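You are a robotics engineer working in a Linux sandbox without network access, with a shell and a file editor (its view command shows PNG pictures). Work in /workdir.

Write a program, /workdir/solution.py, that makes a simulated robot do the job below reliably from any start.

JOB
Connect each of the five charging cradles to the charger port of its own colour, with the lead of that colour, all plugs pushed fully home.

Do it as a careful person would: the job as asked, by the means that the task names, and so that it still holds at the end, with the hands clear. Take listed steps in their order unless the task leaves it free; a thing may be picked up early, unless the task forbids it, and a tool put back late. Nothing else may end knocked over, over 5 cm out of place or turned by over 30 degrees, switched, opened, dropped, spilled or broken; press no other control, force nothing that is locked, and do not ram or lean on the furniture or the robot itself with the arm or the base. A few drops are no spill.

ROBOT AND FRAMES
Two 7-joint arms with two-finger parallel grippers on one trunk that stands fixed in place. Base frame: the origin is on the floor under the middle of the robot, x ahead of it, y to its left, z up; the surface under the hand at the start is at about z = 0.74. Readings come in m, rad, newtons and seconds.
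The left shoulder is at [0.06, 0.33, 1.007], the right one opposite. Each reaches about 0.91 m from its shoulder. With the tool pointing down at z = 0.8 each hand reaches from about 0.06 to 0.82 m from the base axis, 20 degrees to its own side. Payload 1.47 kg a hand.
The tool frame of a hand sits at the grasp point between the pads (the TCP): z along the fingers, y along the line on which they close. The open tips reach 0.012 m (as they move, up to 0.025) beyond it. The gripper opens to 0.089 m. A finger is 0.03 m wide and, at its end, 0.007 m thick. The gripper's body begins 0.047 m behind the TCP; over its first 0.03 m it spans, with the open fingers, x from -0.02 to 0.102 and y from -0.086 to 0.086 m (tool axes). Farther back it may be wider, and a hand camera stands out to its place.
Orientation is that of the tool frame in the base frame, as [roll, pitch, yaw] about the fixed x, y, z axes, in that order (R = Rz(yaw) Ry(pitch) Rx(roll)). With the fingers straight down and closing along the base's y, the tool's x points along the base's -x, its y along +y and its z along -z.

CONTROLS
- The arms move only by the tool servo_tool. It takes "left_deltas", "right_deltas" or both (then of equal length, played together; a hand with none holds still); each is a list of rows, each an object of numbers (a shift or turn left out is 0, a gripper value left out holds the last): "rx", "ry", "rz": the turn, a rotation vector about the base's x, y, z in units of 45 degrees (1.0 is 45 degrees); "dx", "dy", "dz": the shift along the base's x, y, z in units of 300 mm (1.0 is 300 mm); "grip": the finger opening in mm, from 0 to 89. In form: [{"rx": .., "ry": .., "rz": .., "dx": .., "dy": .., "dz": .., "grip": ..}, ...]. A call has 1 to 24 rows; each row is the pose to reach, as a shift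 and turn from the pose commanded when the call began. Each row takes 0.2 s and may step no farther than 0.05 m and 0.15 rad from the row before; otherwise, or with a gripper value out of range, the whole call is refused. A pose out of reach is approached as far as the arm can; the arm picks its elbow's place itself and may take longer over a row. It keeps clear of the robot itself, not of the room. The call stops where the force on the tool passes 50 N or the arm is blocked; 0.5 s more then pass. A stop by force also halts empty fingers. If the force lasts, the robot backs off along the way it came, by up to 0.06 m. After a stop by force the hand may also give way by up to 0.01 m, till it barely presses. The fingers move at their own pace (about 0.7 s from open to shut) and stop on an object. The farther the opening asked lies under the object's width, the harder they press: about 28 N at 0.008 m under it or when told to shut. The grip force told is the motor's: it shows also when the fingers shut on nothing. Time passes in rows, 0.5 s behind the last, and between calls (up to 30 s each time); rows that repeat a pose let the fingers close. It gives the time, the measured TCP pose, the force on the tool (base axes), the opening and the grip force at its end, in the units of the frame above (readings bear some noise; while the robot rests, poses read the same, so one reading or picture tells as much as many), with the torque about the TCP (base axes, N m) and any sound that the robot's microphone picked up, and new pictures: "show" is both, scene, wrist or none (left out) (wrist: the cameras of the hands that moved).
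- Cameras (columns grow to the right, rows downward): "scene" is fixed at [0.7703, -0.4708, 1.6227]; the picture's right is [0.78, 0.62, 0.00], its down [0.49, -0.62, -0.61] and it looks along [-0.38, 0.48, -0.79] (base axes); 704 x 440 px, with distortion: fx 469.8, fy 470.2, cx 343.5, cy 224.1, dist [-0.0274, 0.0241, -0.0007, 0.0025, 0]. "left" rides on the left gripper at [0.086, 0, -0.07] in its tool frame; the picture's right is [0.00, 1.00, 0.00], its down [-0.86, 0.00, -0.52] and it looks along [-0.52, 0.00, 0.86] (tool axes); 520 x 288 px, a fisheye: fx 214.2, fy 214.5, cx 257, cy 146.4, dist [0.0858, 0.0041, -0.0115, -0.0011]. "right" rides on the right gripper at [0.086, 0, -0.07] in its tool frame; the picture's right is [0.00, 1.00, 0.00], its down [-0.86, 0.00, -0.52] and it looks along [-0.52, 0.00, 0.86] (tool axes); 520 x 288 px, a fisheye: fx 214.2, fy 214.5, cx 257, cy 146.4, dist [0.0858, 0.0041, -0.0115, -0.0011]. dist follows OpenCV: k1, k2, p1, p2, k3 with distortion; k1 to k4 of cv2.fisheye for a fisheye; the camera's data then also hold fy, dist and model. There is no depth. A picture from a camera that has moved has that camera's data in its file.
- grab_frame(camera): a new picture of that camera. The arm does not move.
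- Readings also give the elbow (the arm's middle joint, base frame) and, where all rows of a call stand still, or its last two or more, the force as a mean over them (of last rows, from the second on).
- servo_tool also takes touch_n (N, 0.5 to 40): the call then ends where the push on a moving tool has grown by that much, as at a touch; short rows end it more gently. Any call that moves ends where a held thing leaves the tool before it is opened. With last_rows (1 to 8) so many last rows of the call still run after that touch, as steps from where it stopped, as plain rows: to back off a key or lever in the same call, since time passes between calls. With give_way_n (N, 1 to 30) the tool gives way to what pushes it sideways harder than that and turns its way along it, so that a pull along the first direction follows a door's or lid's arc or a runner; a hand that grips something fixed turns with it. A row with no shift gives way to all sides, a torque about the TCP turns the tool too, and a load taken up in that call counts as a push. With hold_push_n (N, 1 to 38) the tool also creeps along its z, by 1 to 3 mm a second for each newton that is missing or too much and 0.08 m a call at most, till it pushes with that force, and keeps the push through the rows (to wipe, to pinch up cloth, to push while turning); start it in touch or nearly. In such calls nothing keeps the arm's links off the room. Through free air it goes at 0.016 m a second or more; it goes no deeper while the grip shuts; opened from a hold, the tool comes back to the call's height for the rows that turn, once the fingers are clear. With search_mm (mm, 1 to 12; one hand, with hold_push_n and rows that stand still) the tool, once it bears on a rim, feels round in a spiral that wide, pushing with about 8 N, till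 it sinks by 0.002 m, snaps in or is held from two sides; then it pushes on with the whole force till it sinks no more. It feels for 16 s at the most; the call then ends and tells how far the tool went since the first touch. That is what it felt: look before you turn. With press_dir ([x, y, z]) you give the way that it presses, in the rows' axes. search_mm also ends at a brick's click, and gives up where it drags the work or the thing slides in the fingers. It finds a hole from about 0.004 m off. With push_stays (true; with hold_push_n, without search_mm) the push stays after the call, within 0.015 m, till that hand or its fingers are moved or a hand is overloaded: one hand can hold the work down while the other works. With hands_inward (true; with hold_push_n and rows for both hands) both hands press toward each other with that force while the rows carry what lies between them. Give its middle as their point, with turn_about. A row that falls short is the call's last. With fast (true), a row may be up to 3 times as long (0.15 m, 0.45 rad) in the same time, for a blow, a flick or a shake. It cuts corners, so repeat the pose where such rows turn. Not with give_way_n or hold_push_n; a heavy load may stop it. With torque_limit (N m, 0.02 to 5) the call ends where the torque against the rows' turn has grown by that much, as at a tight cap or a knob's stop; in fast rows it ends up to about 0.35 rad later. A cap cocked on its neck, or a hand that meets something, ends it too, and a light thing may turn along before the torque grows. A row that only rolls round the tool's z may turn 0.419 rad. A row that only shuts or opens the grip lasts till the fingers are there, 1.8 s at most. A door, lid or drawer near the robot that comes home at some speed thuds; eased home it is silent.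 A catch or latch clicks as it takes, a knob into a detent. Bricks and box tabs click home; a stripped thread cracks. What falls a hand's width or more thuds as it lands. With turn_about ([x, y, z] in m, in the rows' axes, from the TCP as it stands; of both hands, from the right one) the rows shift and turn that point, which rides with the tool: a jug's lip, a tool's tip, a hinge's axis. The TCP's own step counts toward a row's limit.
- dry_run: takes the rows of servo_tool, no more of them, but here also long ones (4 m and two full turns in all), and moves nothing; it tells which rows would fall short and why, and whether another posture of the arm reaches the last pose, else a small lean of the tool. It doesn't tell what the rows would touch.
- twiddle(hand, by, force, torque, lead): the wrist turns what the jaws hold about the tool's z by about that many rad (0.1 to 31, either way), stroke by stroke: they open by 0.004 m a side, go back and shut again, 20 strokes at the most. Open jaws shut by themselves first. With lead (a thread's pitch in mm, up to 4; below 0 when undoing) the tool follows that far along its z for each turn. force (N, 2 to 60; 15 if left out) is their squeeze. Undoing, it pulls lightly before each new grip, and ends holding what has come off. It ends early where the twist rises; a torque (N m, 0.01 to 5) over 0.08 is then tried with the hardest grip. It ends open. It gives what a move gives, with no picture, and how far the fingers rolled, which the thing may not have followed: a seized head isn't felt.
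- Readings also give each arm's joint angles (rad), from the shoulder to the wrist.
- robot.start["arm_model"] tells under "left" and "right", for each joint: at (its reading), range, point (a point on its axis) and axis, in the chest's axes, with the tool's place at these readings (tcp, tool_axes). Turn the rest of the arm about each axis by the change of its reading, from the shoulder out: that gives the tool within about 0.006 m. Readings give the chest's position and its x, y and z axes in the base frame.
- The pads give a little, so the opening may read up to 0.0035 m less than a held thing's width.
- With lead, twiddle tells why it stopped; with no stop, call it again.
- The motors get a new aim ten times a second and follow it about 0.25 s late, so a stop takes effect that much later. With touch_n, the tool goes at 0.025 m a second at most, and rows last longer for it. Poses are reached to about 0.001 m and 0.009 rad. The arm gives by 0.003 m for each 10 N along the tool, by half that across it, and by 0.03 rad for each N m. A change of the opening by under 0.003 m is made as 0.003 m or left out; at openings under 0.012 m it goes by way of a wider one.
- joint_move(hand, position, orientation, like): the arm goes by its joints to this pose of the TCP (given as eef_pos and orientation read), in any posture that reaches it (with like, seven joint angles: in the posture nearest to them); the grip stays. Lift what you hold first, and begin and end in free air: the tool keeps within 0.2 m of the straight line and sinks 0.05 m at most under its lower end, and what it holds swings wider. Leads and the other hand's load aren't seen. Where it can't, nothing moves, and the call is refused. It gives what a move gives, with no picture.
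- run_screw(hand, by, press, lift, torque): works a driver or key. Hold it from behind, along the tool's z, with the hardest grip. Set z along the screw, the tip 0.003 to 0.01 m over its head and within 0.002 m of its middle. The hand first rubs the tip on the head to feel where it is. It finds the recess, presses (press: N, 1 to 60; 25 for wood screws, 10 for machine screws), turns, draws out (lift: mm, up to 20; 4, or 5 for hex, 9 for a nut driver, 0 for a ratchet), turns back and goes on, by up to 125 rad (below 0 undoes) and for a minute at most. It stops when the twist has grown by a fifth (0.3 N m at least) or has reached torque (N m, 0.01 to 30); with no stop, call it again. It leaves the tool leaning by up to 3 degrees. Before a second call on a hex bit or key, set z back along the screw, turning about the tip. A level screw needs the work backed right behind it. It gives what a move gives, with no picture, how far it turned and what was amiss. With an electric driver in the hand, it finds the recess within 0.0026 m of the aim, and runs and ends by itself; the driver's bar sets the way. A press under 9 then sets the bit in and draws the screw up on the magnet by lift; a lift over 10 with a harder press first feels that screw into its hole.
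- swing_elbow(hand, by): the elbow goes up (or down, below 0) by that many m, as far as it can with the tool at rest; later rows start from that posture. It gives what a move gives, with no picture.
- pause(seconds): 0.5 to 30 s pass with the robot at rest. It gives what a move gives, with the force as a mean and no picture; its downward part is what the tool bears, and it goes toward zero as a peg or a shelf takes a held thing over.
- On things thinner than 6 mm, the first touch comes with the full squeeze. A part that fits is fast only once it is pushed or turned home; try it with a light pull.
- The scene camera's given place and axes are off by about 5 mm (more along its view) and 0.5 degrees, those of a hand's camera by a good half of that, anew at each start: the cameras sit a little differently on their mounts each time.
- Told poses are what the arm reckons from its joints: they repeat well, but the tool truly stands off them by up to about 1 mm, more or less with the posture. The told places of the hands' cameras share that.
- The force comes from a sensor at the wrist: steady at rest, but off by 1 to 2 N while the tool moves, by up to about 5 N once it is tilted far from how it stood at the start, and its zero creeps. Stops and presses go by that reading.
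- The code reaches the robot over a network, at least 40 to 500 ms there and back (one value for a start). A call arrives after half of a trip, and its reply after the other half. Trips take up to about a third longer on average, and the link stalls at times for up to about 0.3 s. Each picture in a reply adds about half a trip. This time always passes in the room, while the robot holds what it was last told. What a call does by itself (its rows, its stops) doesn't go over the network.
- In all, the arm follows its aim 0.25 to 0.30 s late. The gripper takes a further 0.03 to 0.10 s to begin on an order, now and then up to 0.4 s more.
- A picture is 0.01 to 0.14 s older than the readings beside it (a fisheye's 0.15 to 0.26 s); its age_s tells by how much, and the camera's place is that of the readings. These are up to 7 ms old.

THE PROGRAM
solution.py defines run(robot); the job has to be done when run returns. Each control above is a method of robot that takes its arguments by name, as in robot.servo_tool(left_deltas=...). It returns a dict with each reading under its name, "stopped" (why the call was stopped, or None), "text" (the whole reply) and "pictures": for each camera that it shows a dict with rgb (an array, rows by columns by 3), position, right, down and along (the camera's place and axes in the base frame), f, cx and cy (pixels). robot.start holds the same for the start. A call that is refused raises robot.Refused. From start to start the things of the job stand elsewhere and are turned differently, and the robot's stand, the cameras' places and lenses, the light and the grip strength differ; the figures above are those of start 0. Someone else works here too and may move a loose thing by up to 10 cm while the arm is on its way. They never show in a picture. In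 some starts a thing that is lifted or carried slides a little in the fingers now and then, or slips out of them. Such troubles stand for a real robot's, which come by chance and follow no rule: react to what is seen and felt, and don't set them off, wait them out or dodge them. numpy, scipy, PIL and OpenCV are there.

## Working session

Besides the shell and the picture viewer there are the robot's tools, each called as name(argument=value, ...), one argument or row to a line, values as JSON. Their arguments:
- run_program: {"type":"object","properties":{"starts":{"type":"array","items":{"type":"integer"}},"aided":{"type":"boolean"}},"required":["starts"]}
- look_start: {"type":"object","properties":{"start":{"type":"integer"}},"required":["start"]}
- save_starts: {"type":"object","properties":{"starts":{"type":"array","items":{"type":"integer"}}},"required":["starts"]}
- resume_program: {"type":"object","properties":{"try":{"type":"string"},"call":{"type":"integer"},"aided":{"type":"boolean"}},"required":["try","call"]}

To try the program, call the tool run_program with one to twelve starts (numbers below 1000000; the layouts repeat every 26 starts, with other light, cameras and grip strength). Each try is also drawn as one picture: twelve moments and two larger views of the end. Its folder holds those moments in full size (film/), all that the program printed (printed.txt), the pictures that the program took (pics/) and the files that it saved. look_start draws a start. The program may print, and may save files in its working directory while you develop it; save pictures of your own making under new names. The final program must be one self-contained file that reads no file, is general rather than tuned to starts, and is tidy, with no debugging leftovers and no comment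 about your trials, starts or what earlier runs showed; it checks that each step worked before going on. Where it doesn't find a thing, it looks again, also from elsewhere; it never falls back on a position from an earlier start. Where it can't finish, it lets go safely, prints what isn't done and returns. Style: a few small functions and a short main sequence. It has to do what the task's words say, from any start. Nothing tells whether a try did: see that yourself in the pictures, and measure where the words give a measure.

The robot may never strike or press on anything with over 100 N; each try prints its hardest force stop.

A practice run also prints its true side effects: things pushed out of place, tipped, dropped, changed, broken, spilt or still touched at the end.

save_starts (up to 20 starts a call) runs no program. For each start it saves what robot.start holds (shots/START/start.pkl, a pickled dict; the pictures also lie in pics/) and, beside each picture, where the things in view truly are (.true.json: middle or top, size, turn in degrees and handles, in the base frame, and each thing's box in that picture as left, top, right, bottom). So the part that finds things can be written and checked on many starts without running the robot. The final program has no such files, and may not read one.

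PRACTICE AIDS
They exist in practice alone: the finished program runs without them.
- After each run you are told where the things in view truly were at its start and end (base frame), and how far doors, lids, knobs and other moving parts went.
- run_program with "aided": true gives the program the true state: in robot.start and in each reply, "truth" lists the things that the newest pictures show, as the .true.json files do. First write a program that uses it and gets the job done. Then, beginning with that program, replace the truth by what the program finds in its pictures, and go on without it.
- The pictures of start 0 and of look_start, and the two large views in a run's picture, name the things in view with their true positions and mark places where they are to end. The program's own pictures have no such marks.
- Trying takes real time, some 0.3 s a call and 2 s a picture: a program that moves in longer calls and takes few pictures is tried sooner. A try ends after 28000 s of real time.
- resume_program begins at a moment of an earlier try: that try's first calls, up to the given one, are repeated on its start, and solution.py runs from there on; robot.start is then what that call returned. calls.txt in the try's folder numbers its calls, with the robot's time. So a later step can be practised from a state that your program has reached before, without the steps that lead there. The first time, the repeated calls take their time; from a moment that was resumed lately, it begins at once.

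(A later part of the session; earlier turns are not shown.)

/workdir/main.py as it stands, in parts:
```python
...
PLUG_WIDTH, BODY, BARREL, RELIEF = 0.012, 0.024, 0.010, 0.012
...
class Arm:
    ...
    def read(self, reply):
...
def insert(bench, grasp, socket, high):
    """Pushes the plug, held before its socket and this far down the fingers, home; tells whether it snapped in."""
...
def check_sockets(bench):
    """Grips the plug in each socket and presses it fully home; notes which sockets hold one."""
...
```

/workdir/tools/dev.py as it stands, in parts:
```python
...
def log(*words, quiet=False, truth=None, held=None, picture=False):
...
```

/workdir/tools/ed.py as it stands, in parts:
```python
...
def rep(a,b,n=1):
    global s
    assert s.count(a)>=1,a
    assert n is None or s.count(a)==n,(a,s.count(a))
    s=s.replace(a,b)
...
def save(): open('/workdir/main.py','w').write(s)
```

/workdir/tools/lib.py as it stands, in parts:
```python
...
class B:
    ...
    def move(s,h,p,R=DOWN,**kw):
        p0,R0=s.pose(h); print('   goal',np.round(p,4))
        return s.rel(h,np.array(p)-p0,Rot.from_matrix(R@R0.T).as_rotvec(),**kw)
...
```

```bash
cd /workdir; sed -n 800,1100p main.py; cat tools/dev.py
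```

```text
def inspect(bench, move):
    """Looks at the plug from just above it, following it if it lies elsewhere; gives the view and the plug, or Nones.

    If only a cord shows there, a plug of quality 0 is put at its end.
    """
    seen = None, None
    for _ in range(3):
        guess = move.plug
        behind = (grasp for back in (0.03, 0.06, 0.09)
                  for grasp in bench.shifting_grasps(Hold(BY_BODY, middle_of(guess) - [back, 0, 0], 0), move.stop))
        grasp = grasp_for(bench, move, hold_on(guess, BY_BODY)) or next(behind, None)
        if grasp is None:
            break
        hover(bench, grasp)
        view = grasp.arm.look()
        found = [plug for plug in find_plugs(view, move.colour, bench.open_table(middle_of(guess), 0.04)) if plug.quality > LIKELY]
        log("inspect", grasp.arm.name, [show(p) for p in found], truth=move.colour)
        if not found:
            cord = stray_end(view, move.colour, placed(grid(0, np.arange(-0.03, 0.03, 0.001), 0), guess.place, guess.yaw), guess.yaw)
            hidden = Plug(cord.place + (BODY + RELIEF) * heading(cord.yaw), cord.yaw, 0)
            return (view, hidden) if bench.checked and not seen[0] and cord.quality > FAINT else seen
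        move = move._replace(plug=min(found, key=lambda plug: distance(middle_of(plug), middle_of(guess)) - 0.1 * plug.quality))
        seen = view, move.plug
        if distance(move.plug.place, guess.place) < 0.008 and abs(wrap(move.plug.yaw - guess.yaw)) < 0.25:
            break
    return seen


def choose_hold(bench, view, move):
    """The plug's body if that lies free; else its barrel or cord, where the fingers have room.  Gives hold and grasp."""
    def cost(hold):
        failures = sum(distance(hold.point, point) < 0.008 for point in bench.failed_holds)
        if hold.back == BY_BODY:
            return 0.4 * (failures + bool(crossed or clutter(view, colour, hold).min() > 0.035))
        return (0.4 * failures + 0.15 * bench.draws[colour] + abs(hold.back - BY_BODY) + 3 * clutter(view, colour, hold).sum()
                + 0.25 * (hold.back >= BY_CORD and not crossed))

    colour, plug = move.colour, move.plug
    fixed = [other for other in COLOURS if not bench.empty_sockets(other)]
    crossed = crossing(view, colour, plug, fixed) if plug.quality else BODY + RELIEF
    holds = [hold for hold in trace_lead(view, colour, plug) if hold.back > max(crossed, BODY) + FINGER_HALF + 0.002]
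    holds += [hold_on(plug, BY_BODY)] * bool(plug.quality) + [hold_on(plug, BY_BARREL)] * (not crossed)
    log("crossed", round(crossed, 3), clutter(view, colour, hold_on(plug, BY_BODY)).round(3), [(round(h.back, 3), round(cost(h), 2)) for h in sorted(holds, key=cost)[:3]], len(holds))
    choices = sorted((cost(hold) + 0.5 * (margin < 0), margin, hold.back, hold) for hold in holds for margin in ROW_MARGINS)
    options = ((hold, grasp_for(bench, move, hold, margin)) for _, margin, _, hold in choices)
    return next((option for option in options if option[1]), (None, None))


def holds_plug(arm):
    return arm.shut and abs(arm.width - PLUG_WIDTH) < 0.0016


def holds_lead(arm):
    return arm.shut and 0.001 < arm.width < PLUG_WIDTH + 0.0016


def let_go(arm):
    arm.grip(OPENING)
    arm.shift(HOVER * UP, touch_n=TUG)


def pinch(bench, grasp, opening=OPENING):
    """Brings the fingers down and closes them, unless they meet something; gives how far above their aim they stand."""
    arm, goal = grasp.arm, tool_place(grasp.place, grasp.yaw, grasp.tilt)
    if hover(bench, grasp, opening) and arm.go(goal + 0.012 * UP, grasp.yaw, grasp.tilt, touch_n=4):
        arm.settle_at(goal + 0.012 * UP, grasp.yaw, grasp.tilt)
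        arm.shift((goal[2] - arm.position[2]) * UP, pace=0.003, touch_n=4)
        if arm.stopped:
            arm.shift(0.001 * UP)
        if arm.position[2] - goal[2] < CORD:
            arm.grip(0)
    log("pick", round(1000 * grasp.back), arm.name, "tilt", np.degrees(grasp.tilt).round(), "yaw", np.degrees(grasp.yaw).round(), "flip", grasp.flipped,
        "off", (1000 * (arm.position - goal)).round(1), "w", arm.width, "F", arm.force, held=grasp)
    return arm.position[2] - goal[2]


def draw_back(bench, grasp):
    """Draws the held lead along its cord till its plug lies where the fingers were; tells whether that worked."""
    arm, goal = grasp.arm, bench.drawn_back(grasp)
    arm.shift(0.012 * UP, touch_n=TUG)
    drawn = arm.go_with(goal.place, goal.yaw, goal.tilt, touch_n=TUG)
    log("pull", drawn, goal and goal.place - grasp.place, arm.position, "w", arm.width, "F", arm.force)
    return drawn and holds_lead(arm)


def carry(bench, grasp, place, yaw):
    """Takes the held plug over the leads to above this pose; stops where a cord tugs or it leaves the fingers."""
    arm = grasp.arm
    bench.make_room(arm, place)
    goal = tool_place(np.array([*place[:2], PLUG_Z + CARRY]), yaw, grasp.tilt)
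    lifted = np.array([min(arm.position[0], bench.face - 0.06), arm.position[1], goal[2]])
    arrived = holds_lead(arm) and arm.go(lifted, touch_n=TUG) and holds_lead(arm) and arm.go(goal, yaw, grasp.tilt, touch_n=TUG)
    log("carry", arrived, arm.position, "w", arm.width, "F", arm.force, held=grasp)
    return arrived and holds_lead(arm)


def lay_down(arm):
    """Lowers the held plug till it lies on the table, and lets go."""
    if holds_lead(arm):
        arm.shift((tool_place((PLUG_Z + 0.0005) * UP, arm.yaw, arm.tilt)[2] - arm.position[2]) * UP, pace=0.005, touch_n=3)
    log("lay", arm.position, "w", arm.width, "F", arm.force)
    let_go(arm)


def shift_plug(bench, grasp, move):
    """Lays the held plug on a bare place, or else back where it was; tells which."""
    pose = bench.bare_spot(grasp, move)
    log("spot", pose)
    arrived = pose is not None and carry(bench, grasp, *pose)
    if not arrived:
        carry(bench, grasp, grasp.place, grasp.yaw)
    lay_down(grasp.arm)
    return arrived


def push(arm, ahead, least):
    """Pushes the plug on till it snaps home or stands firm against at least this force; gives whether it snapped, and its travel."""
    idle = arm.force
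    arm.shift(0.022 * ahead, pace=0.0015, touch_n=2.5)
    start, snapped, load, advance = arm.position, arm.snapped, 0, np.inf
    steps = [(round((idle - arm.force) @ ahead, 1), arm.position.tolist())]
    for _ in range(14):
        if snapped or load > FULL_PUSH or (advance < 0.0006 and load > max(least, 7 + 3000 * distance(arm.position, start))):
            break
        before = arm.position
        arm.shift(0.003 * ahead, pace=0.0015)
        snapped, load, advance = arm.snapped, (idle - arm.force) @ ahead, (arm.position - before) @ ahead
        steps.append((round(load, 1), round(1000 * advance, 1), snapped))
    if snapped:
        arm.shift(0.002 * ahead)
    travel = (arm.position - start) @ ahead
    log("press" if least else "push", snapped, round(1000 * travel, 1), steps, "F", arm.force - idle, "end", arm.position)
    arm.shift(-max((idle - arm.force) @ ahead - 3, 0) / ARM_STIFFNESS * ahead, pace=0.004)
    return snapped, travel


def insert(bench, grasp, socket, high):
    """Pushes the plug, held before its socket and this far down the fingers, home; tells whether it snapped in."""
    arm, yaw, ahead, left = grasp.arm, bench.yaw, heading(bench.yaw), heading(bench.yaw + np.pi / 2)
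    before = arm.sockets[socket] - (BARREL + 0.007) * ahead
    bench.checked = False
    for aside, up, pitch in AIMS:
        reach = Rotation.from_rotvec(-pitch * left).apply(tool_place(high * UP, yaw, grasp.tilt))
        aim = before + aside * left + up * UP + reach, yaw, grasp.tilt + pitch
        if not (arm.go(*aim, touch_n=TUG) and holds_plug(arm)):
            break
        arm.settle_at(*aim)
        log("aim", socket, aside, up, pitch, held=grasp, picture=True)
        snapped, travel = push(arm, ahead, 0)
        if not snapped and travel > 0.005:
            arm.grip(OPENING - 0.004)
            arm.shift(-0.004 * ahead)
            arm.grip(0)
            snapped, _ = push(arm, ahead, 0)
        if snapped:
            let_go(arm)
            bench.filled.add(socket)
            return True
        arm.go(*aim, pace=0.005)
    return False


def take(bench, grasp, move):
    """Picks the plug up by its body and takes it home, or to a better place; tells whether that worked."""
    arm = grasp.arm
    high = pinch(bench, grasp, OPENING - 0.004)
    if not holds_plug(arm):
        let_go(arm)
        return False
    if not grasp.direct:
        return shift_plug(bench, grasp, move)
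    if not carry(bench, grasp, arm.sockets[move.socket] - 0.055 * heading(bench.yaw), bench.yaw):
        carry(bench, grasp, grasp.place, grasp.yaw)
        lay_down(arm)
        return False
    if insert(bench, grasp, move.socket, high):
        return True
    shift_plug(bench, grasp, move)
    return False


def free_plug(bench, grasp, move):
    """Takes a plug by its barrel or cord away from what hems it in; tells whether that worked."""
    pinch(bench, grasp, NARROW)
    free = holds_lead(grasp.arm) and (grasp.back == BY_BARREL or draw_back(bench, grasp))
    if free and grasp.back < BY_CORD:
        return shift_plug(bench, grasp, move)
    lay_down(grasp.arm)
    return free


def fish_out(bench, grasp, move):
    """Lifts a cord till its hidden plug dangles, and trails that onto the table; tells whether that worked."""
    arm = grasp.arm
    pinch(bench, grasp, NARROW)
    top = np.array([bench.face - 0.17, arm.position[1], TABLE + 0.22])
    along = np.array([0.02, np.clip(move.stop[1] - top[1], -0.15, 0.15), -0.13])
    lifted = holds_lead(arm) and arm.go(top, touch_n=1.5 * TUG) and arm.go(top + along, touch_n=TUG)
    log("pull", lifted, "fish", arm.position, "w", arm.width, "F", arm.force)
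    lay_down(arm)
    return lifted


def make_move(bench, move):
    """Has a close look at the plug and moves it, or frees it first; notes what fails so as not to repeat it."""
    colour, (view, plug) = move.colour, inspect(bench, move)
    if not (plug and plug.quality):
        bench.misses.append((colour, move.plug.place))
    move = move._replace(plug=plug)
    hold, grasp = choose_hold(bench, view, move) if plug else (None, None)
    if grasp is None:
        bench.setbacks[colour] += 1
        return
    by_body = hold.back == BY_BODY
    if not (take if by_body else free_plug if plug.quality else fish_out)(bench, grasp, move):
        bench.failed_holds.append(hold.point)
        bench.setbacks[colour] += 0.5
    bench.draws[colour] = 0 if by_body else bench.draws[colour] + 1
    bench.setbacks[colour] += 0.5 * (not by_body) + 0.2 * (by_body and not grasp.direct)


def check_sockets(bench):
    """Grips the plug in each socket and presses it fully home; notes which sockets hold one."""
    for arm in bench.arms:
        arm.heard_pop = False
    for socket in sorted(bench.sockets, key=lambda name: bench.sockets[name][1]):
        grasps = [Grasp(arm, arm.sockets[socket] - 0.001 * heading(bench.yaw), bench.yaw, arm.tilt_for((arm.sockets[socket], bench.yaw)))
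                  for arm in bench.arms if socket in arm.sockets]
        grasp = min(grasps, key=lambda grasp: distance(grasp.arm.shoulder, grasp.place), default=None)
        if grasp is not None:
            pinch(bench, grasp)
            if holds_plug(grasp.arm):
                push(grasp.arm, heading(bench.yaw), FIRM_PUSH)
                bench.filled.add(socket)
            elif grasp.arm.shut and grasp.arm.width < CORD:
                bench.filled.discard(socket)
            let_go(grasp.arm)
    bench.checked = True
    log("CHECK", len(bench.filled))


def connect_all(bench):
    """Moves plugs till none is left loose, checking the sockets then and whenever a plug is heard to pop out."""
    checks = 0
    for _ in range(MOST_MOVES):
        move = None if bench.heard_pop() or bench.all_filled() else next_move(bench)
        if move:
            log("MOVE", move.colour, move.socket[1] if move.socket else "X", show(move.plug), move.stop.round(3), move.homeward, move.room_for)
            make_move(bench, move)
        else:
            check_sockets(bench)
            checks += 1
            if (bench.all_filled() and not bench.heard_pop()) or checks == MOST_CHECKS:
                return


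def run(robot):
    bench = Bench(robot)
    try:
        bench.survey()
        for arm in bench.arms:
            bench.measure_sockets(arm)
        connect_all(bench)
    except robot.Refused as refusal:
        print("stopped, because a move was refused:", refusal)
    for arm in bench.arms:
        if holds_lead(arm):
            lay_down(arm)
        arm.rise(TABLE + 0.25)
    for name in itertools.product(COLOURS, KINDS):
        if name not in bench.filled:
            print("not done: the %s %s is not plugged in" % name)


# ================================================================ DEV ONLY
import time as _time
_S = dict(truth=[], clock=0, t0=_time.time(), n=0, calls=0)
np.set_printoptions(suppress=True, linewidth=250, legacy="1.25")
_lines = []


def show(p):
    return "(%.4f %.4f %.0fd q%.2f)" % (*p.place[:2], np.degrees(p.yaw), p.quality)


def _true_plugs(colour=None):
    out = []
    for t in _S["truth"] or []:
        if t["name"].endswith("plug") and (colour is None or t["name"].startswith(colour)):
            y = np.radians(t["yaw"] + 90)
            out.append((np.array(t["centre"]) + 0.013 * heading(y), y, t["tilt"], t["name"]))
    return out


def log(*words, quiet=False, truth=None, held=None, picture=False):
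    words = list(words)
    if held is not None and _S["aided"]:
        arm = held.arm
        _S["robot"].grab_frame(camera=arm.name)
        exp = arm.position - tool_place(np.zeros(3), arm.yaw, arm.tilt)
        ps = _true_plugs()
        if ps:
            p = min(ps, key=lambda p: distance(p[0], exp))
            words += ["| INHAND", (1000 * (p[0] - exp) @ about_z(arm.yaw)).round(1), "dyaw %.0f tilt %.0f" % (np.degrees(wrap(p[1] - arm.yaw)), p[2]), p[0].round(4)]
    if truth and _S["aided"]:
        words += ["| TRUE"] + ["(%.4f %.4f %.3f %.0fd t%.0f)" % (*p[0], np.degrees(wrap(p[1])), p[2]) for p in _true_plugs(truth)]
    line = "%6.1f #%d %s" % (_S["clock"], _S["calls"], " ".join(map(str, words)))
    with open("log.txt", "a") as f:
        f.write(line + "\n")


class _Spy:
    def __init__(self, robot):
        self._r, self.start, self.Refused = robot, robot.start, robot.Refused

    def __getattr__(self, name):
        def call(**kw):
            r = getattr(self._r, name)(**kw)
            _S["calls"] += 1
            _S["clock"] = r.get("clock", _S["clock"])
            if r.get("truth") is not None:
                _S["truth"] = r["truth"]
            if r.get("stopped") and not ("touch_n" in kw and kw["touch_n"] == 2.5):
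                log("  STOP", r["stopped"])
            for l in r["text"].split("\n"):
                if l.startswith("heard") and "snap" not in l or "out of reach" in l:
                    log("  ", l)
            return r
        return call


_look = Arm.look
def _spy_look(self):
    import pickle, os
    shot = self.photograph()
    pickle.dump((self.name, self.camera.place, self.camera.axes, tuple(shot[:3]) + (np.uint8(shot.rgb),), _S["truth"]), open("shot%04d.pkl" % _S["calls"], "wb"))
    return View(self.camera, shot)
Arm.look = _spy_look

_run = run
def run(robot):
    import pickle, traceback
    spy = _Spy(robot)
    _S.update(robot=spy, aided="truth" in robot.start)
    pickle.dump(robot.start, open("start.pkl", "wb"))
    try:
        _run(spy)
    except Exception:
        log(traceback.format_exc())
        print(traceback.format_exc())
    print("clock %.0f wall %.0f calls %d" % (_S["clock"], _time.time() - _S["t0"], _S["calls"]))


RESUME = None
#RESUME#
if RESUME:
    _camera_init = Camera.__init__
    def _arm_init(self, robot, name, init=Arm.__init__):
        lens = dict(RESUME["lenses"][name], rgb=np.zeros((288, 520, 3)), position=np.zeros(3), right=[1, 0, 0], down=[0, 1, 0], along=[0, 0, 1])
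        robot.start = dict(robot.start, pictures={name: lens})
        init(self, robot, name)
    Arm.__init__ = _arm_init
    def _survey(self):
        for arm in self.arms:
            arm.camera.place, arm.camera.axes = map(np.array, RESUME["mounts"][arm.name])
            arm.sockets = {k: np.array(v) for k, v in RESUME["sockets"][arm.name].items()}
            self.sockets.update(arm.sockets)
        self.face, self.middle, _ = np.median(list(self.sockets.values()), 0)
        self.filled = set(RESUME["filled"])
    Bench.survey, Bench.measure_sockets = _survey, lambda self, arm: None
```

```bash
cd /workdir; cat tools/lg.sh; cat tools/top.py | head -60; cat tools/sh2.py; ls runs/021_start90 | head -20; python tools/res.py 021 | head -30
```

```text
#!/bin/bash
# lg.sh run from to [width]
awk -v a=$2 -v b=$3 '{n=substr($2,2)+0; if(n>=a&&n<=b)print}' /workdir/runs/$1/log.txt | grep -v -E ' (face|hole|sockets|mount) ' | sed -e 's/: the force on the tool changed.*/ touch/' -e 's/\[(.*)\] F/F/' | cut -c1-${4:-190}
import sys; sys.path.insert(0,'/workdir/tools')
from sh import *
import re
def row(run):
    for l in open(f'/workdir/runs/{run}/log.txt'):
        if ' sockets left' in l:
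            d=eval(l[l.index('{'):l.rindex('}')+1]); p=d['blue','cradle']; return p[0],p[1]-0.255
def top(run,ns,res=0.0018):
    face,c=row(run); S=shots(run)
    xs=face+np.arange(0.06,-0.42,-res); ys=c+np.arange(0.52,-0.52,-res)
    G=m.grid(xs[:,None],ys,0.745); best=np.zeros(G.shape[:2]); img=np.zeros(G.shape,np.float32)
    for n in ns:
        v=view(run,n); w=(v.sample(v.clear,G)>0.99)/np.linalg.norm(G-v.position,axis=2); k=w>best
        img[k]=v.sample(v.rgb,G)[k]; best=np.maximum(best,w)
    img=np.ascontiguousarray(img[:,:,::-1].astype(np.uint8))
    for d in (0,.1,.2,.3):
        r=int((0.06+d)/res); img[r,::6]=255
    for y in np.arange(-.4,.5,.1): img[::6,int((0.52-y)/res)]=255
    cv2.putText(img,f'{run[1:3]}_{run[9:]}:{ns[-1]}',(5,img.shape[0]-6),0,0.55,(255,255,255),2)
    return img
def overviews(run):
    """pairs of consecutive overview shots"""
    S=shots(run); P={n:pickle.load(open(f'/workdir/runs/{run}/shot{n:04d}.pkl','rb')) for n in S}
    hi=[n for n in S if P[n][3][0][2]>0.93]
    return [(a,b) for a,b in zip(hi,hi[1:]) if P[a][0]!=P[b][0] and S.index(b)==S.index(a)+1]
if __name__=='__main__':
    o=[]
    for a in sys.argv[2:]:
        r,n=a.split(':'); k,s=r.split('_'); run='%03d_start%s'%(int(k),s); O=overviews(run)
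        for p in (O if n=='all' else [min(O,key=lambda p:abs(p[1]-int(q))) for q in n.split(',')]): o.append(top(run,p))
    mont(o,'/workdir/v/a.png',int(sys.argv[1]),{'1':2,'2':1.4,'3':1.0,'4':0.8}[sys.argv[1]])
import sys; sys.path.insert(0,'/workdir/tools')
from sh import *
# sh2.py cols run:n ...   (run like 12_9)
o=[]
for a in sys.argv[2:]:
    r,n=a.split(':'); k,s=r.split('_'); run='%03d_start%s'%(int(k),s); S=shots(run)
    for q in n.split(','):
        k=min(S,key=lambda s:abs(s-int(q.rstrip('m')))); v=view(run,k); o.append(rgb(v,f'{r}:{k}'))
        if q.endswith('m'): o.append(maps(v))
mont(o,'/workdir/v/a.png',int(sys.argv[1]),{'1':2.5,'2':1.5,'3':1.15,'4':0.9}[sys.argv[1]])
calls.txt
film
film.png
log.txt
pics
printed.txt
shot0031.pkl
shot0034.pkl
shot0037.pkl
shot0040.pkl
shot0043.pkl
shot0046.pkl
shot0050.pkl
shot0054.pkl
shot0058.pkl
shot0063.pkl
shot0066.pkl
shot0070.pkl
shot0074.pkl
shot0078.pkl
021_27 ok | uu gX97:L gX122:L kC147:S kP183:S rX218:L rX243:!cL rX276:L gC299:xS rX344:h58(w3)DL gP372:(w20) gP397:h-18(w6)Lu gP429:S yX470:L yX493:RuL rC523:S rP558:uuS bC604:uL bP632:S bC670:uuS yC713:L yP737:S yC771:uuSu..........=10
021_31 ok | uu gP92:S gC127:S kP162:S kC199:S yX233:L yX256:L rC279:S rP310:S bC346:L bP370:S bC403:uS yC445:(w20) yC464:h42(w7)DL yP492:S yC526:S..........=10
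021_36 ok | uu gX89:L gX114:L kC138:S kP172:S rX208:L rX232:L gP257:S gC296:S yX333:L yX356:L rC379:S yX411:h56(w3)DL rP438:h66(w3)DL rP462:S bC500:L bP524:S bC557:S yC589:L yP615:S yC648:uuSu..........=10
021_37 ok | uu gC93:S gP130:S kC162:S kP194:S yX228:L yX251:L rC278:S rP310:S bC347:L bP373:S bC408:S yC443:L yP467:S yC500:S..........=10
021_41 ok | uu kP97:S kC135:S rX172:L rX197:L gP222:S gC260:S yX294:L rC319:S rP356:uuS bC400:L bP424:S bC461:uuS yC506:L yP530:S yC565:uuSu..........=10
021_52 ok | uu kC92:S kP125:S rX158:L gC183:S rX220:(w20) rX240:h-18(w6)L gP269:(w20) gP289:h90(w2)DLu gP340:S rP376:S rC410:h78(w3)DL rC437:S yC469:L bC495:L yP519:S yC557:(w17) yC577:h44(w7)DL yC605:h-18(w5)L yC628:S bP662:S bC696:S...u.......=10
021_54 ok | uu gX80:L kP105:S kC137:S yX171:L rC194:S rP230:h42(w7)DL rP257:L rP285:S gP317:xxxS gC375:S bC407:L bP431:S bC463:S yC499:L yP525:S yC565:S..........=10
021_60 ok | uu kC89:(w20) kC109:h-18(w6)L rX144:L gC173:S gP209:S rP244:S rC276:S kC311:S kP346:(w20) kP374:L kP402:i0u kP435:(w20) kP474:h52(w3)DL kP501:S yC537:L yP567:S yC604:(w17) yC626:h58(w3)DL yC655:xxxxxS bC744:h80(w0)L bC766:L bP792:S bC826:S.....[7]....=10
021_64 ok | uu bX97:h42(w8)DL kC123:S kP163:S rX197:L gP221:(w20) gP241:h-18(w6)L gP268:uuu(w20) yX304:h48(w3)DL rP331:(w14) rP351:uh42(w8)DL rP384:S rC418:L rC443:S gC477:(w20) gC501:(w17) gC521:h42(w8)DL gC550:uxSu gP610:u(w17) gP634:h-18(w5)L gP658:uu(w17) gP688:h42(w8)DL<thud> gP714:uu(w17) gP742:uh-18(w6)L gP770:uu(w17)u gP803:uuh42(w7)DL gP840:uu(w17) gP870:uuh-18(w5)L gP903:uS yC944:L bC968:L yP992:S yC1026:uuS bP1072:S bC1108:h112(w2)!dL bC1132:h70(w3)DL bC1155:S..........=10
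021_68 ok | uu kC95:S kP127:h-18(w5)L kP152:uuu(w20) kP195:h50(w2)DL kP225:xS rX271:L gP299:S gC336:S yX370:L rC393:S rP431:S bC466:L bP492:S bC528:S yC567:L yP591:S yC625:uuSRu..........=10
021_90 FAIL | uu bX97:h42(w8)DL kC127:S kP159:S rX193:L gP217:(w20) gP247:h-18(w6)L rX276:L gP301:h42(w8)DL yX328:h46(w6)DL rP354:S gX388:u(w20)u gX411:h58(w14)Lu gX434:h-18(w5)L rC465:S bC497:h50(w6)DL yC525:L yP549:S yC582:uuxxxxxxxxL yC694:uuS bP736:uS bC776:uuS gP820:uu(w20) gP853:h-18(w12)L gP880:h52(w0)L gP900:(w20) gP933:h-18(w5)L gP968:(w17) gP988:h-18(w14)L gP1009:(w17) gP1031:h98(w14)Lu gP1055:h-18(w5)L gP1081:h-18(w12)L gP1105:uu(w17) gP1133:uuh-18(w5)L gP1166:uuS gC1210:(w16) gC1234:h-18(w0)L gC1259:(w17) gC1283:h-18(w0)Lu.......(w0)..=9.......(w0)..=9.......(w0)..=9u.......(w0)..=9.......(w0)..=9u.......(w0)..=9
021_94 ok | uu kC95:S kP133:h-18(w6)L kP158:h56(w3)DL kP184:xS rX234:L gP262:S gC298:S yX333:L rC361:S rP395:S bC429:L bP455:S bC489:S yC521:L yP545:S yC579:uuSRu..........=10
```

```bash
cd /workdir; grep -E "MOVE|pick|crossed|pull|CHECK|STOP|heard|spot|carry" runs/021_start90/log.txt | grep -n "" | sed -n 1,400p | cut -c1-170 | grep -E "MOVE green|MOVE .* green|CHECK" | head -60
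```

```text
16: 300.4 #193 MOVE red X (0.5639 0.1450 6d q0.94) [0.552 0.144 0.746] False green
21: 347.6 #217 MOVE green port (0.5152 0.0616 -15d q0.85) [0.397 0.12  0.776] True None
25: 408.6 #247 MOVE green port (0.5141 0.0648 -5d q0.90) [0.397 0.12  0.776] True None
30: 467.0 #276 MOVE red X (0.4122 0.0380 -9d q0.96) [0.4   0.04  0.746] False green
35: 511.8 #301 MOVE green port (0.5161 0.0604 9d q0.97) [0.397 0.12  0.776] True None
53: 677.7 #388 MOVE green X (0.4803 0.1538 69d q0.84) [0.476 0.143 0.746] False red
57: 726.3 #411 MOVE green X (0.4837 0.1526 67d q0.85) [0.479 0.142 0.746] False red
61: 772.4 #434 MOVE green X (0.4762 0.1353 -144d q0.86) [0.486 0.142 0.746] False red
103:1468.9 #820 MOVE green port (0.4636 0.2387 166d q0.85) [0.397 0.12  0.776] True None
107:1537.1 #853 MOVE green port (0.4660 0.2390 166d q0.86) [0.397 0.12  0.776] True None
113:1588.0 #880 MOVE green port (0.3940 0.1284 -149d q0.71) [0.397 0.12  0.776] True None
117:1620.6 #900 MOVE green port (0.3991 0.1248 -157d q0.90) [0.397 0.12  0.776] True None
121:1681.0 #933 MOVE green port (0.4025 0.1208 -83d q0.87) [0.397 0.12  0.776] True None
127:1755.5 #968 MOVE green port (0.3990 0.1001 56d q0.96) [0.397 0.12  0.776] True None
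130:1791.4 #988 MOVE green port (0.3986 0.0974 60d q0.94) [0.397 0.12  0.776] True None
134:1830.3 #1009 MOVE green port (0.4017 0.1027 62d q0.97) [0.397 0.12  0.776] True None
137:1862.9 #1031 MOVE green port (0.4038 0.1041 70d q0.94) [0.397 0.12  0.776] True None
141:1908.5 #1055 MOVE green port (0.4083 0.1067 56d q0.93) [0.397 0.12  0.776] True None
147:1960.4 #1081 MOVE green port (0.3747 0.1484 180d q0.95) [0.397 0.12  0.776] True None
152:2006.0 #1105 MOVE green port (0.4118 0.0454 -93d q0.97) [0.397 0.12  0.776] True None
155:2066.6 #1133 MOVE green port (0.4107 0.0451 -93d q0.96) [0.397 0.12  0.776] True None
160:2142.9 #1166 MOVE green port (0.3524 0.1211 -95d q0.96) [0.397 0.12  0.776] True None
164:2234.9 #1210 MOVE green cradle (0.4779 0.0980 66d q0.94) [0.417 0.16  0.776] True None
167:2271.4 #1234 MOVE green cradle (0.4780 0.0968 65d q0.95) [0.417 0.16  0.776] True None
171:2310.1 #1259 MOVE green cradle (0.4783 0.0957 64d q0.97) [0.417 0.16  0.776] True None
174:2345.4 #1283 MOVE green cradle (0.4799 0.0965 64d q0.96) [0.417 0.16  0.776] True None
187:2602.8 #1469 CHECK 9
198:2817.4 #1620 CHECK 9
209:3028.8 #1770 CHECK 9
220:3252.5 #1933 CHECK 9
231:3472.8 #2089 CHECK 9
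242:3694.8 #2245 CHECK 9
```

```bash
cd /workdir; python tools/sh2.py 3 21_90:826,906,974,1015,1061,1111,1216,1240,1265; tools/lg.sh 021_start90 1200 1310 230
```

```text
2220.9 #1201 push True 9.6 F [-12.3  -1.1   3.5] end [ 0.593  -0.0722  0.7993]
2234.9 #1210 plugs green ['(0.4779 0.0980 66d q0.94)'] | TRUE (0.4766 0.0995 0.751 54d t104) (0.5873 -0.0749 0.776 -167d t90)
2234.9 #1210 joints [-1.3  1.1  2.   2.2 -0.9  1.6 -2. ] [-1.9  0.3  2.4  2.3 -0.2  1.1 -2.5]
2234.9 #1210 effort {'green': 13.7}
2234.9 #1210 MOVE green cradle (0.4779 0.0980 66d q0.94) [0.417 0.16  0.776] True None
2240.8 #1214 inspect left ['(0.4735 0.1061 74d q0.89)'] | TRUE (0.4766 0.0995 0.751 54d t104) (0.5873 -0.0749 0.776 -167d t90)
2246.8 #1218 inspect left ['(0.4736 0.1064 73d q0.90)'] | TRUE (0.4766 0.0995 0.751 54d t104) (0.5873 -0.0749 0.776 -167d t90)
2246.8 #1218 crossed 0 [0.172 0.   ] [(0.02, 0.0), (-0.018, 0.08), (0.05, 0.6)] 66
2258.2 #1225 pick 20 left tilt 0.0 yaw 73.0 flip False off [-0.5  0.6 -0.3] w 0.0165 F [-1.1 -0.5  1.3] | INHAND [-6.8 -3.6  5.4] dyaw -19 tilt 104 [0.4746 0.0995 0.751 ]
2271.4 #1234 plugs green ['(0.4780 0.0968 65d q0.95)'] | TRUE (0.4775 0.0978 0.752 49d t107) (0.5872 -0.0745 0.776 -169d t90)
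2271.4 #1234 joints [-1.2  1.1  2.   2.2 -0.9  1.6 -2. ] [-1.9  0.3  2.4  2.3 -0.3  1.1 -2.5]
2271.4 #1234 effort {'green': 14.2}
2271.4 #1234 MOVE green cradle (0.4780 0.0968 65d q0.95) [0.417 0.16  0.776] True None
2278.0 #1238 inspect left ['(0.4740 0.1061 74d q0.87)'] | TRUE (0.4775 0.0978 0.752 49d t107) (0.5872 -0.0745 0.776 -169d t90)
2284.4 #1242 inspect left ['(0.4736 0.1059 73d q0.90)'] | TRUE (0.4775 0.0978 0.752 49d t107) (0.5872 -0.0745 0.776 -169d t90)
2284.4 #1242 crossed 0 [0.176 0.   ] [(-0.018, 0.1), (0.02, 0.4), (0.05, 0.58)] 66
2294.8 #1247   STOP stopped in row 4 (left hand) touch
2296.9 #1250 pick -18 left tilt 0.0 yaw 73.0 flip False off [-0.3 -0.2  1.1] w 0.0 F [-0.8  0.   0.8] | INHAND [-45.   -5.8   8.5] dyaw -28 tilt 108 [0.477  0.0974 0.752 ]
2296.9 #1250 lay [0.4785 0.123  0.7668] w 0.0 F [-0.8  0.   0.8]
2310.1 #1259 plugs green ['(0.4783 0.0957 64d q0.97)'] | TRUE (0.4765 0.0978 0.752 49d t107) (0.5872 -0.0740 0.776 -171d t90)
2310.1 #1259 joints [-1.3  1.1  2.   2.2 -0.9  1.6 -2. ] [-1.9  0.3  2.4  2.3 -0.2  1.1 -2.5]
2310.1 #1259 effort {'green': 15.2}
2310.1 #1259 MOVE green cradle (0.4783 0.0957 64d q0.97) [0.417 0.16  0.776] True None
2316.1 #1263 inspect left ['(0.4738 0.1053 75d q0.89)'] | TRUE (0.4765 0.0978 0.752 49d t107) (0.5872 -0.0740 0.776 -171d t90)
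2321.4 #1267 inspect left ['(0.4733 0.1054 74d q0.90)'] | TRUE (0.4765 0.0978 0.752 49d t107) (0.5872 -0.0740 0.776 -171d t90)
2321.4 #1267 crossed 0 [0.175 0.   ] [(0.02, 0.4), (-0.018, 0.65), (0.106, 0.73)] 66
2332.3 #1274 pick 20 left tilt 0.0 yaw 74.0 flip False off [ 0.2 -0.3 -0.3] w 0.0168 F [-0.9 -0.5  1. ] | INHAND [-5.7 -5.5  6.2] dyaw -23 tilt 107 [0.4772 0.0981 0.752 ]
2345.4 #1283 plugs green ['(0.4799 0.0965 64d q0.96)'] | TRUE (0.4785 0.0978 0.752 49d t107) (0.5871 -0.0738 0.776 -172d t90)
2345.4 #1283 joints [-1.2  1.1  2.   2.2 -0.9  1.6 -2. ] [-1.9  0.3  2.4  2.3 -0.3  1.1 -2.5]
2345.4 #1283 effort {'green': 15.7}
2345.4 #1283 MOVE green cradle (0.4799 0.0965 64d q0.96) [0.417 0.16  0.776] True None
2351.3 #1287 inspect left ['(0.4752 0.1052 74d q0.88)'] | TRUE (0.4785 0.0978 0.752 49d t107) (0.5871 -0.0738 0.776 -172d t90)
2356.6 #1291 inspect left ['(0.4749 0.1054 74d q0.89)'] | TRUE (0.4785 0.0978 0.752 49d t107) (0.5871 -0.0738 0.776 -172d t90)
2356.6 #1291 crossed 0 [0.186 0.   ] [(-0.018, 0.49), (0.106, 0.57), (0.104, 0.59)] 66
2372.0 #1302 pick -18 left tilt 0.0 yaw 74.0 flip False off [ 0.  -0.   0.4] w 0.0 F [-1.1 -0.7  0.9] | INHAND [-45.7  -5.    9.2] dyaw -26 tilt 108 [0.4777 0.0967 0.752 ]
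2372.0 #1302 lay [0.4799 0.1227 0.7661] w 0.0 F [-1.1 -0.7  0.9]
```

View /workdir/v/a.png

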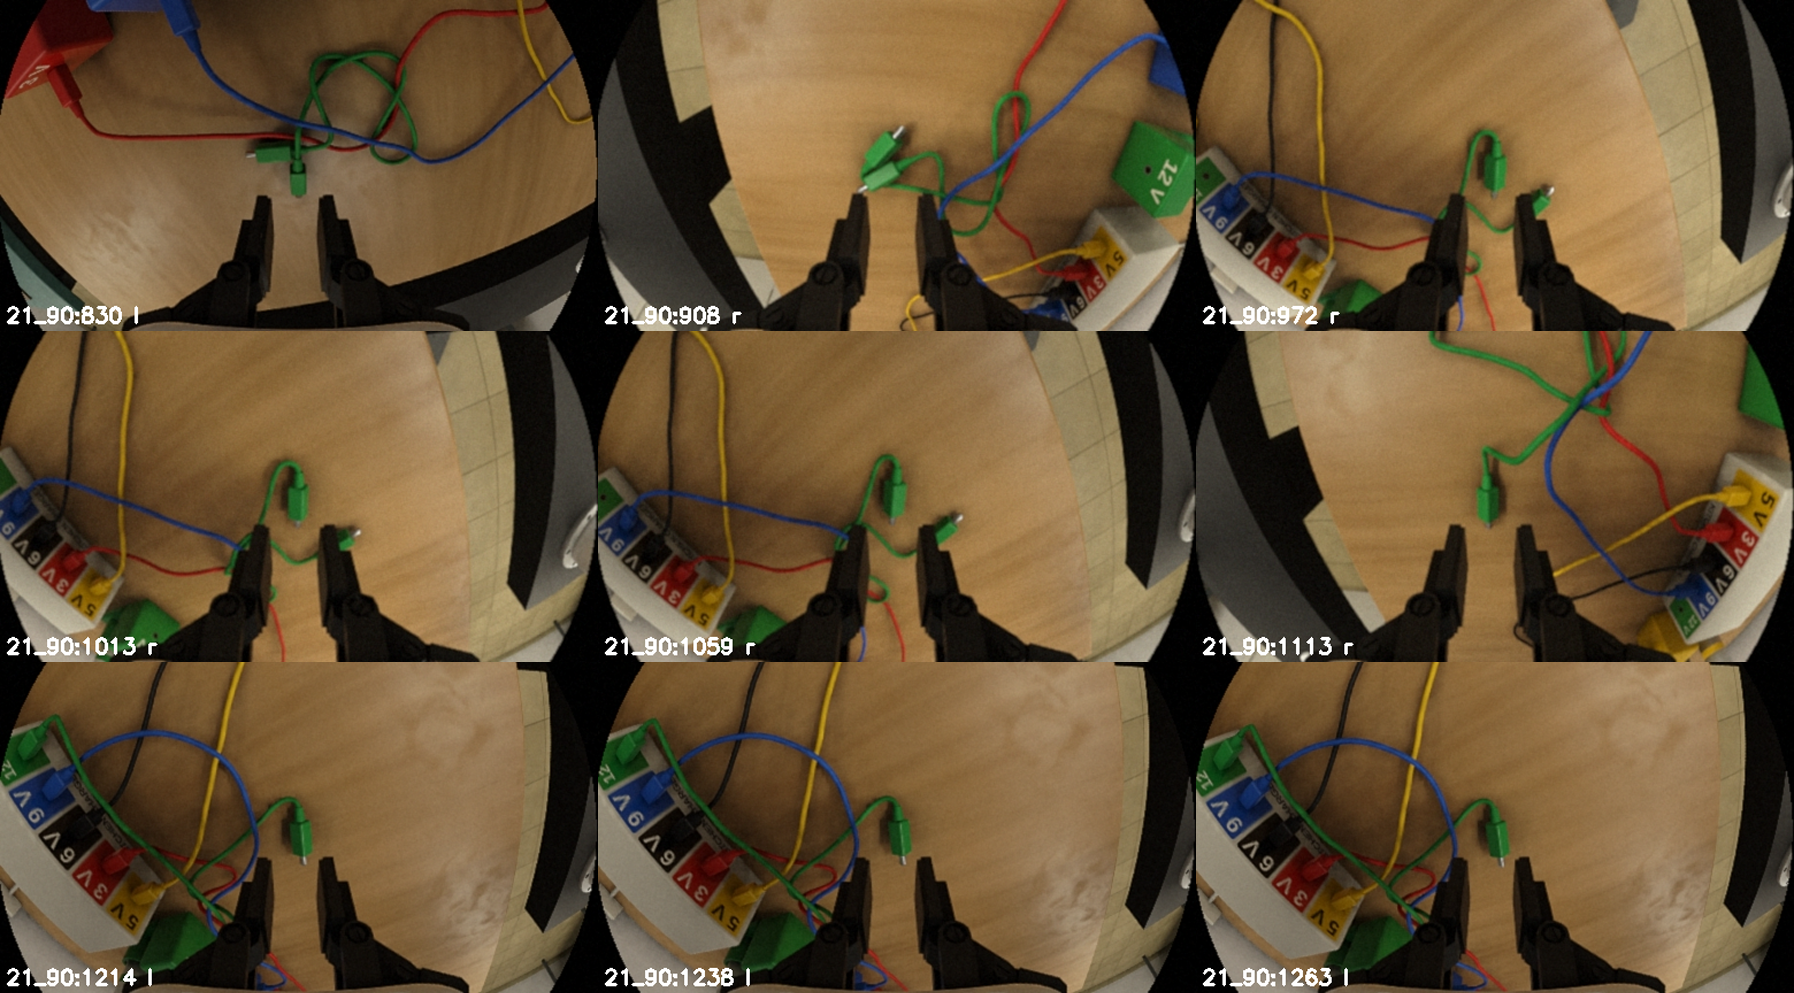

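```bash
cd /workdir; python tools/top.py 3 21_90:97,127,193,217,276,301,328,354,388,411,434,465,497,525,820
```

```text
(no output)
```

View /workdir/v/a.png

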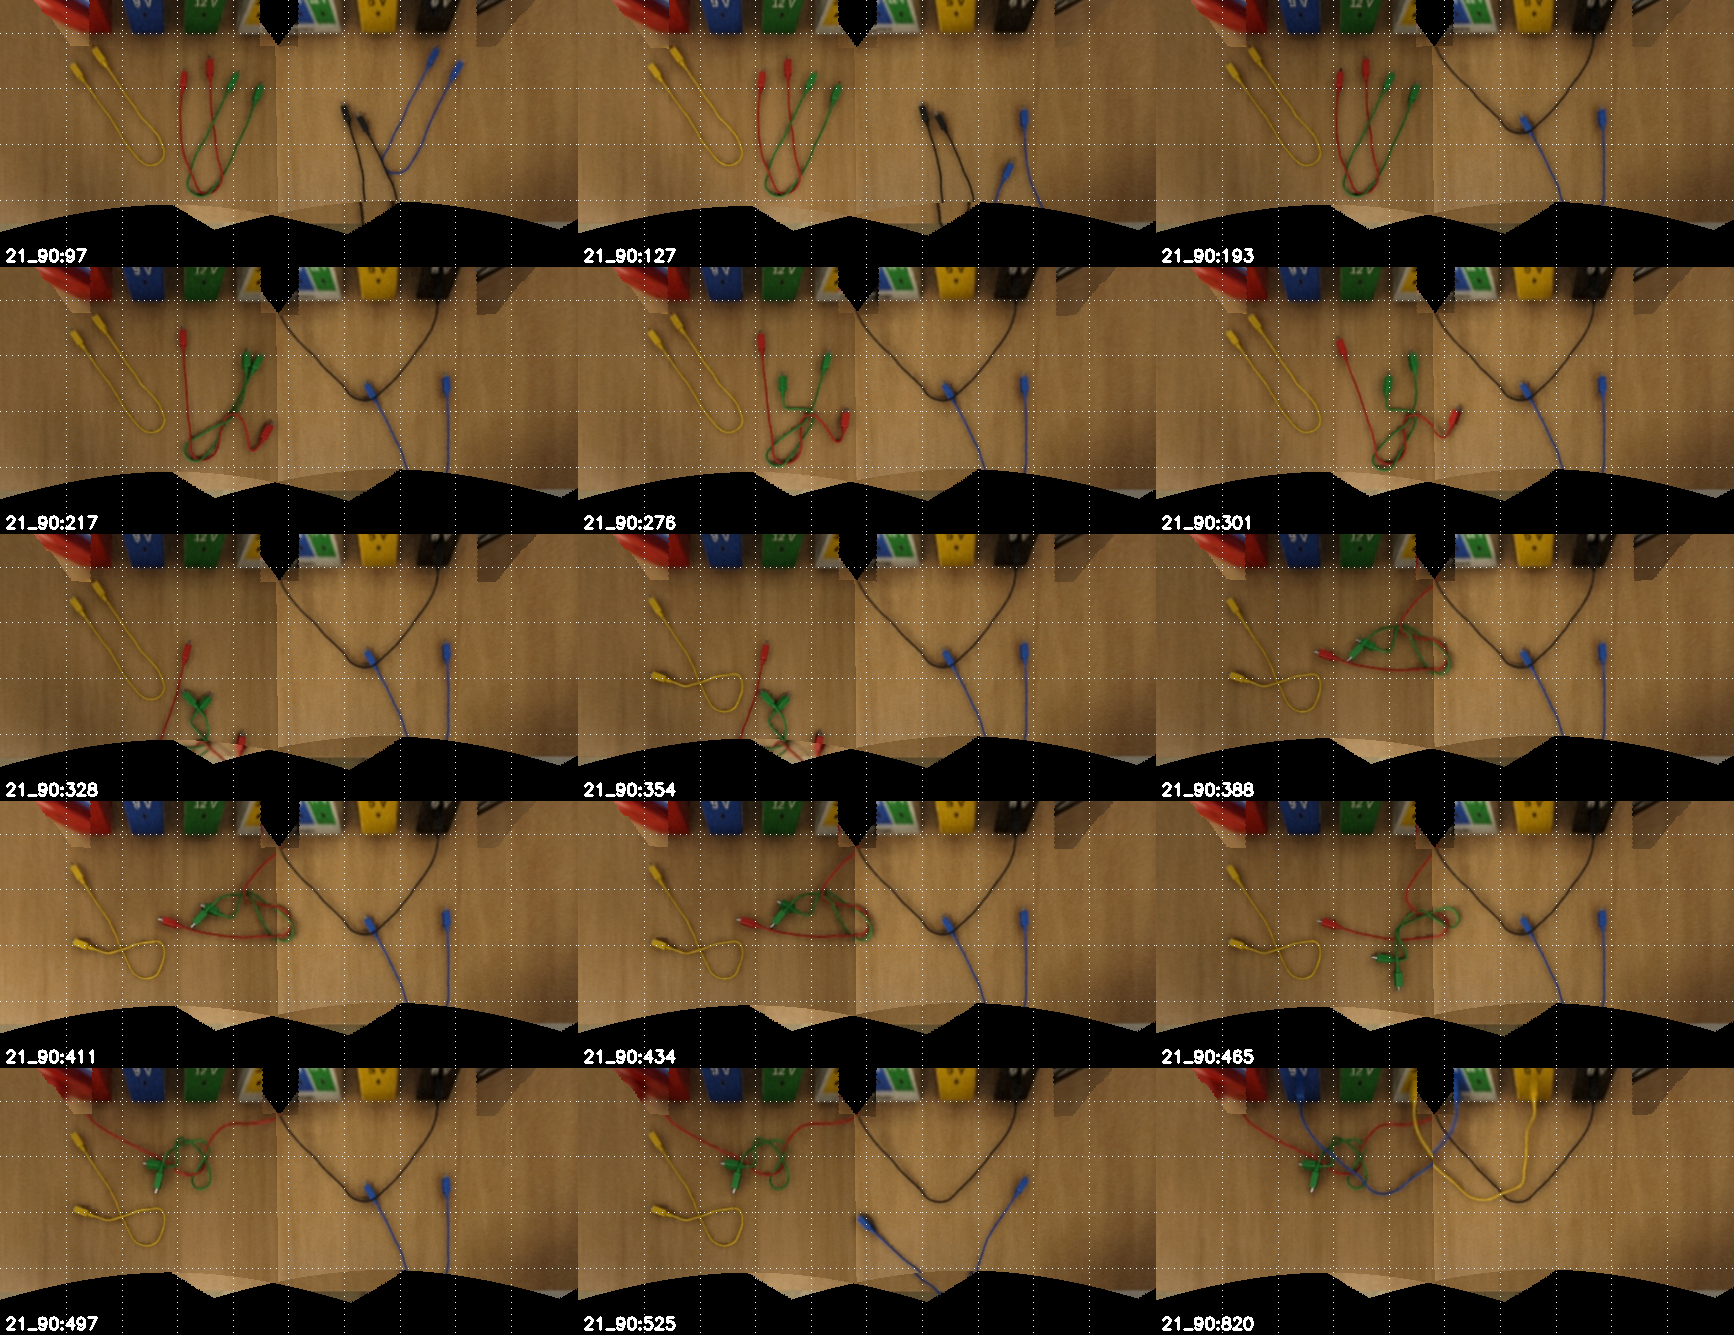

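```bash
cd /workdir; python - <<'E'
import glob,re
for f in sorted(glob.glob('runs/0[12]*/log.txt')):
    if int(f[5:8])<14: continue
    L=open(f).read().split('\n')
    for i,l in enumerate(L):
        m=re.search(r'#(\d+) pick 20 .* w ([\d.]+) F.*?(INHAND.*)?$',l)
        if m and 0.0136<=float(m[2])<0.0185:
            cr=[x for x in L[max(0,i-6):i] if ' crossed ' in x]
            print(f[5:-8],m[1],m[2],(m[3] or '')[:45],'|',cr[-1].split('crossed')[1][:24] if cr else 'check')
E
```

```text
014_start8 395 0.0168 INHAND [-1.9  0.2  3.5] dyaw 1 tilt 91 [0.497 |  0 [0.    0.003] [(0.02,
015_start12 451 0.0168 INHAND [0.7 0.3 2.3] dyaw -1 tilt 89 [ 0.4123 |  0 [0. 0.] [(0.02, 0.0),
017_start16 328 0.0168 INHAND [-3.3 -0.8  2.6] dyaw 1 tilt 90 [ 0.41 |  0 [0.157 0.   ] [(0.02,
018_start34 561 0.0168 INHAND [ 4.2 -0.2  2.6] dyaw 1 tilt 91 [0.495 |  0 [0.    0.075] [(0.02,
018_start38 499 0.0163 INHAND [-19.    0.    2.6] dyaw 0 tilt 90 [0. |  0 [0. 0.] [(0.02, 0.0),
021_start52 568 0.0168 INHAND [-1.1  2.2  3.6] dyaw 3 tilt 87 [0.469 |  0 [0.005 0.069] [(0.02,
021_start60 617 0.0168 INHAND [-2.1  0.5  2.9] dyaw 1 tilt 91 [0.499 |  0 [0.    0.017] [(0.02,
021_start64 342 0.0141 INHAND [-0.1  1.3 -0. ] dyaw 1 tilt 90 [0.357 |  0 [0.    0.035] [(0.02,
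021_start64 512 0.0173 INHAND [0.1 0.2 1.9] dyaw -0 tilt 90 [0.4767  |  0 [0. 0.] [(0.02, 0.0),
021_start64 625 0.0173 INHAND [-0.8  0.2  2.3] dyaw -0 tilt 90 [ 0.3 |  0 [0. 0.] [(0.02, 0.0),
021_start64 679 0.0166 INHAND [-0.2 -0.1  2.6] dyaw -1 tilt 90 [ 0.4 |  0 [0. 0.] [(0.02, 0.0),
021_start64 733 0.0166 INHAND [ 0.1 -0.2  3. ] dyaw -0 tilt 90 [ 0.2 |  0 [0.    0.072] [(0.02,
021_start64 791 0.0166 INHAND [-0.2  0.1  3. ] dyaw 1 tilt 90 [ 0.42 |  0 [0. 0.] [(0.02, 0.0),
021_start64 861 0.0166 INHAND [-1.3 -0.2  2.5] dyaw -0 tilt 90 [ 0.3 |  0 [0. 0.] [(0.02, 0.0),
021_start90 979 0.0168 INHAND [-3.9 -1.1  3.6] dyaw -9 tilt 99 [0.39 |  0 [0.173 0.   ] [(0.02,
021_start90 1022 0.0168 INHAND [-4.7 -1.   5.7] dyaw -11 tilt 101 [0. |  0 [0.143 0.   ] [(0.02,
021_start90 1124 0.0168 INHAND [-27.8   0.    2.9] dyaw -179 tilt 91  |  0 [0.001 0.1  ] [(0.02,
021_start90 1225 0.0165 INHAND [-6.8 -3.6  5.4] dyaw -19 tilt 104 [0. |  0 [0.172 0.   ] [(0.02,
021_start90 1274 0.0168 INHAND [-5.7 -5.5  6.2] dyaw -23 tilt 107 [0. |  0 [0.175 0.   ] [(0.02,
```

```bash
cd /workdir; cat tools/ed.py; cat tools/resume.py; python - <<'E'
import sys; sys.path.insert(0,'tools')
from ed import *
rep('''def holds_plug(arm):
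    return arm.shut and abs(arm.width - PLUG_WIDTH) < 0.0016


def holds_lead(arm):
    return arm.shut and 0.001 < arm.width < PLUG_WIDTH + 0.0016
''','''def holds_lead(arm):
    return arm.shut and 0.001 < arm.width < 1.5 * PLUG_WIDTH


def holds_plug(arm):
    """Whether the fingers hold a plug's body: by its sides or, where a twisted cord has rolled it, by its edges."""
    return holds_lead(arm) and arm.width > PLUG_WIDTH - 0.0016
''')
rep('''    if insert(bench, grasp, move.socket, high):''','''    if insert(bench, grasp, move.socket, high - 0.55 * max(arm.width - PLUG_WIDTH, 0)):''')
rep('''            check_sockets(bench)
            checks += 1
''','''            check_sockets(bench)
            bench.setbacks.clear()
            checks += 1
''')
save()
E
python tools/resume.py 021_start64 501
```

```text
s=open('/workdir/main.py').read()
def rep(a,b,n=1):
    global s
    assert s.count(a)>=1,a
    assert n is None or s.count(a)==n,(a,s.count(a))
    s=s.replace(a,b)
def between(a,b,new):
    global s
    i=s.index(a); j=s.index(b,i); s=s[:i]+new+s[j:]
def save(): open('/workdir/main.py','w').write(s)
import sys; sys.path.insert(0,'/workdir/tools')
from sh import *
# resume.py 015_start16 call : builds solution.py with the bench's state at that call
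run,call=sys.argv[1],int(sys.argv[2]); R=dict(mounts={},sockets={},filled=set()); aim=None
for n in shots(run):
    name,pl,ax,*_=pickle.load(open(f'/workdir/runs/{run}/shot{n:04d}.pkl','rb')); R['mounts'][name]=(pl.tolist(),ax.tolist())
for l in open(f'/workdir/runs/{run}/log.txt'):
    w=l.split()
    if len(w)<4 or not w[1].startswith('#') or int(w[1][1:])>call: continue
    if w[2]=='sockets': R['sockets'][w[3]]=eval(l[l.index('{'):l.rindex('}')+1])
    if w[2]=='aim': aim=eval(w[3]+w[4])
    if w[2]=='push' and w[3]=='True': R['filled'].add(aim)
st=pickle.load(open(f'/workdir/runs/{run}/start.pkl','rb'))
R['lenses']={h:{k:np.array(st['pictures'][h][k]).tolist() for k in ('f','fy','cx','cy','dist')} for h in ('left','right')}
print(R['filled'])
open('/workdir/solution.py','w').write(open('/workdir/main.py').read()+open('/workdir/tools/dev.py').read().replace('#RESUME#','RESUME = '+repr(R)))
{('red', 'port'), ('black', 'cradle'), ('red', 'cradle'), ('black', 'port')}
```

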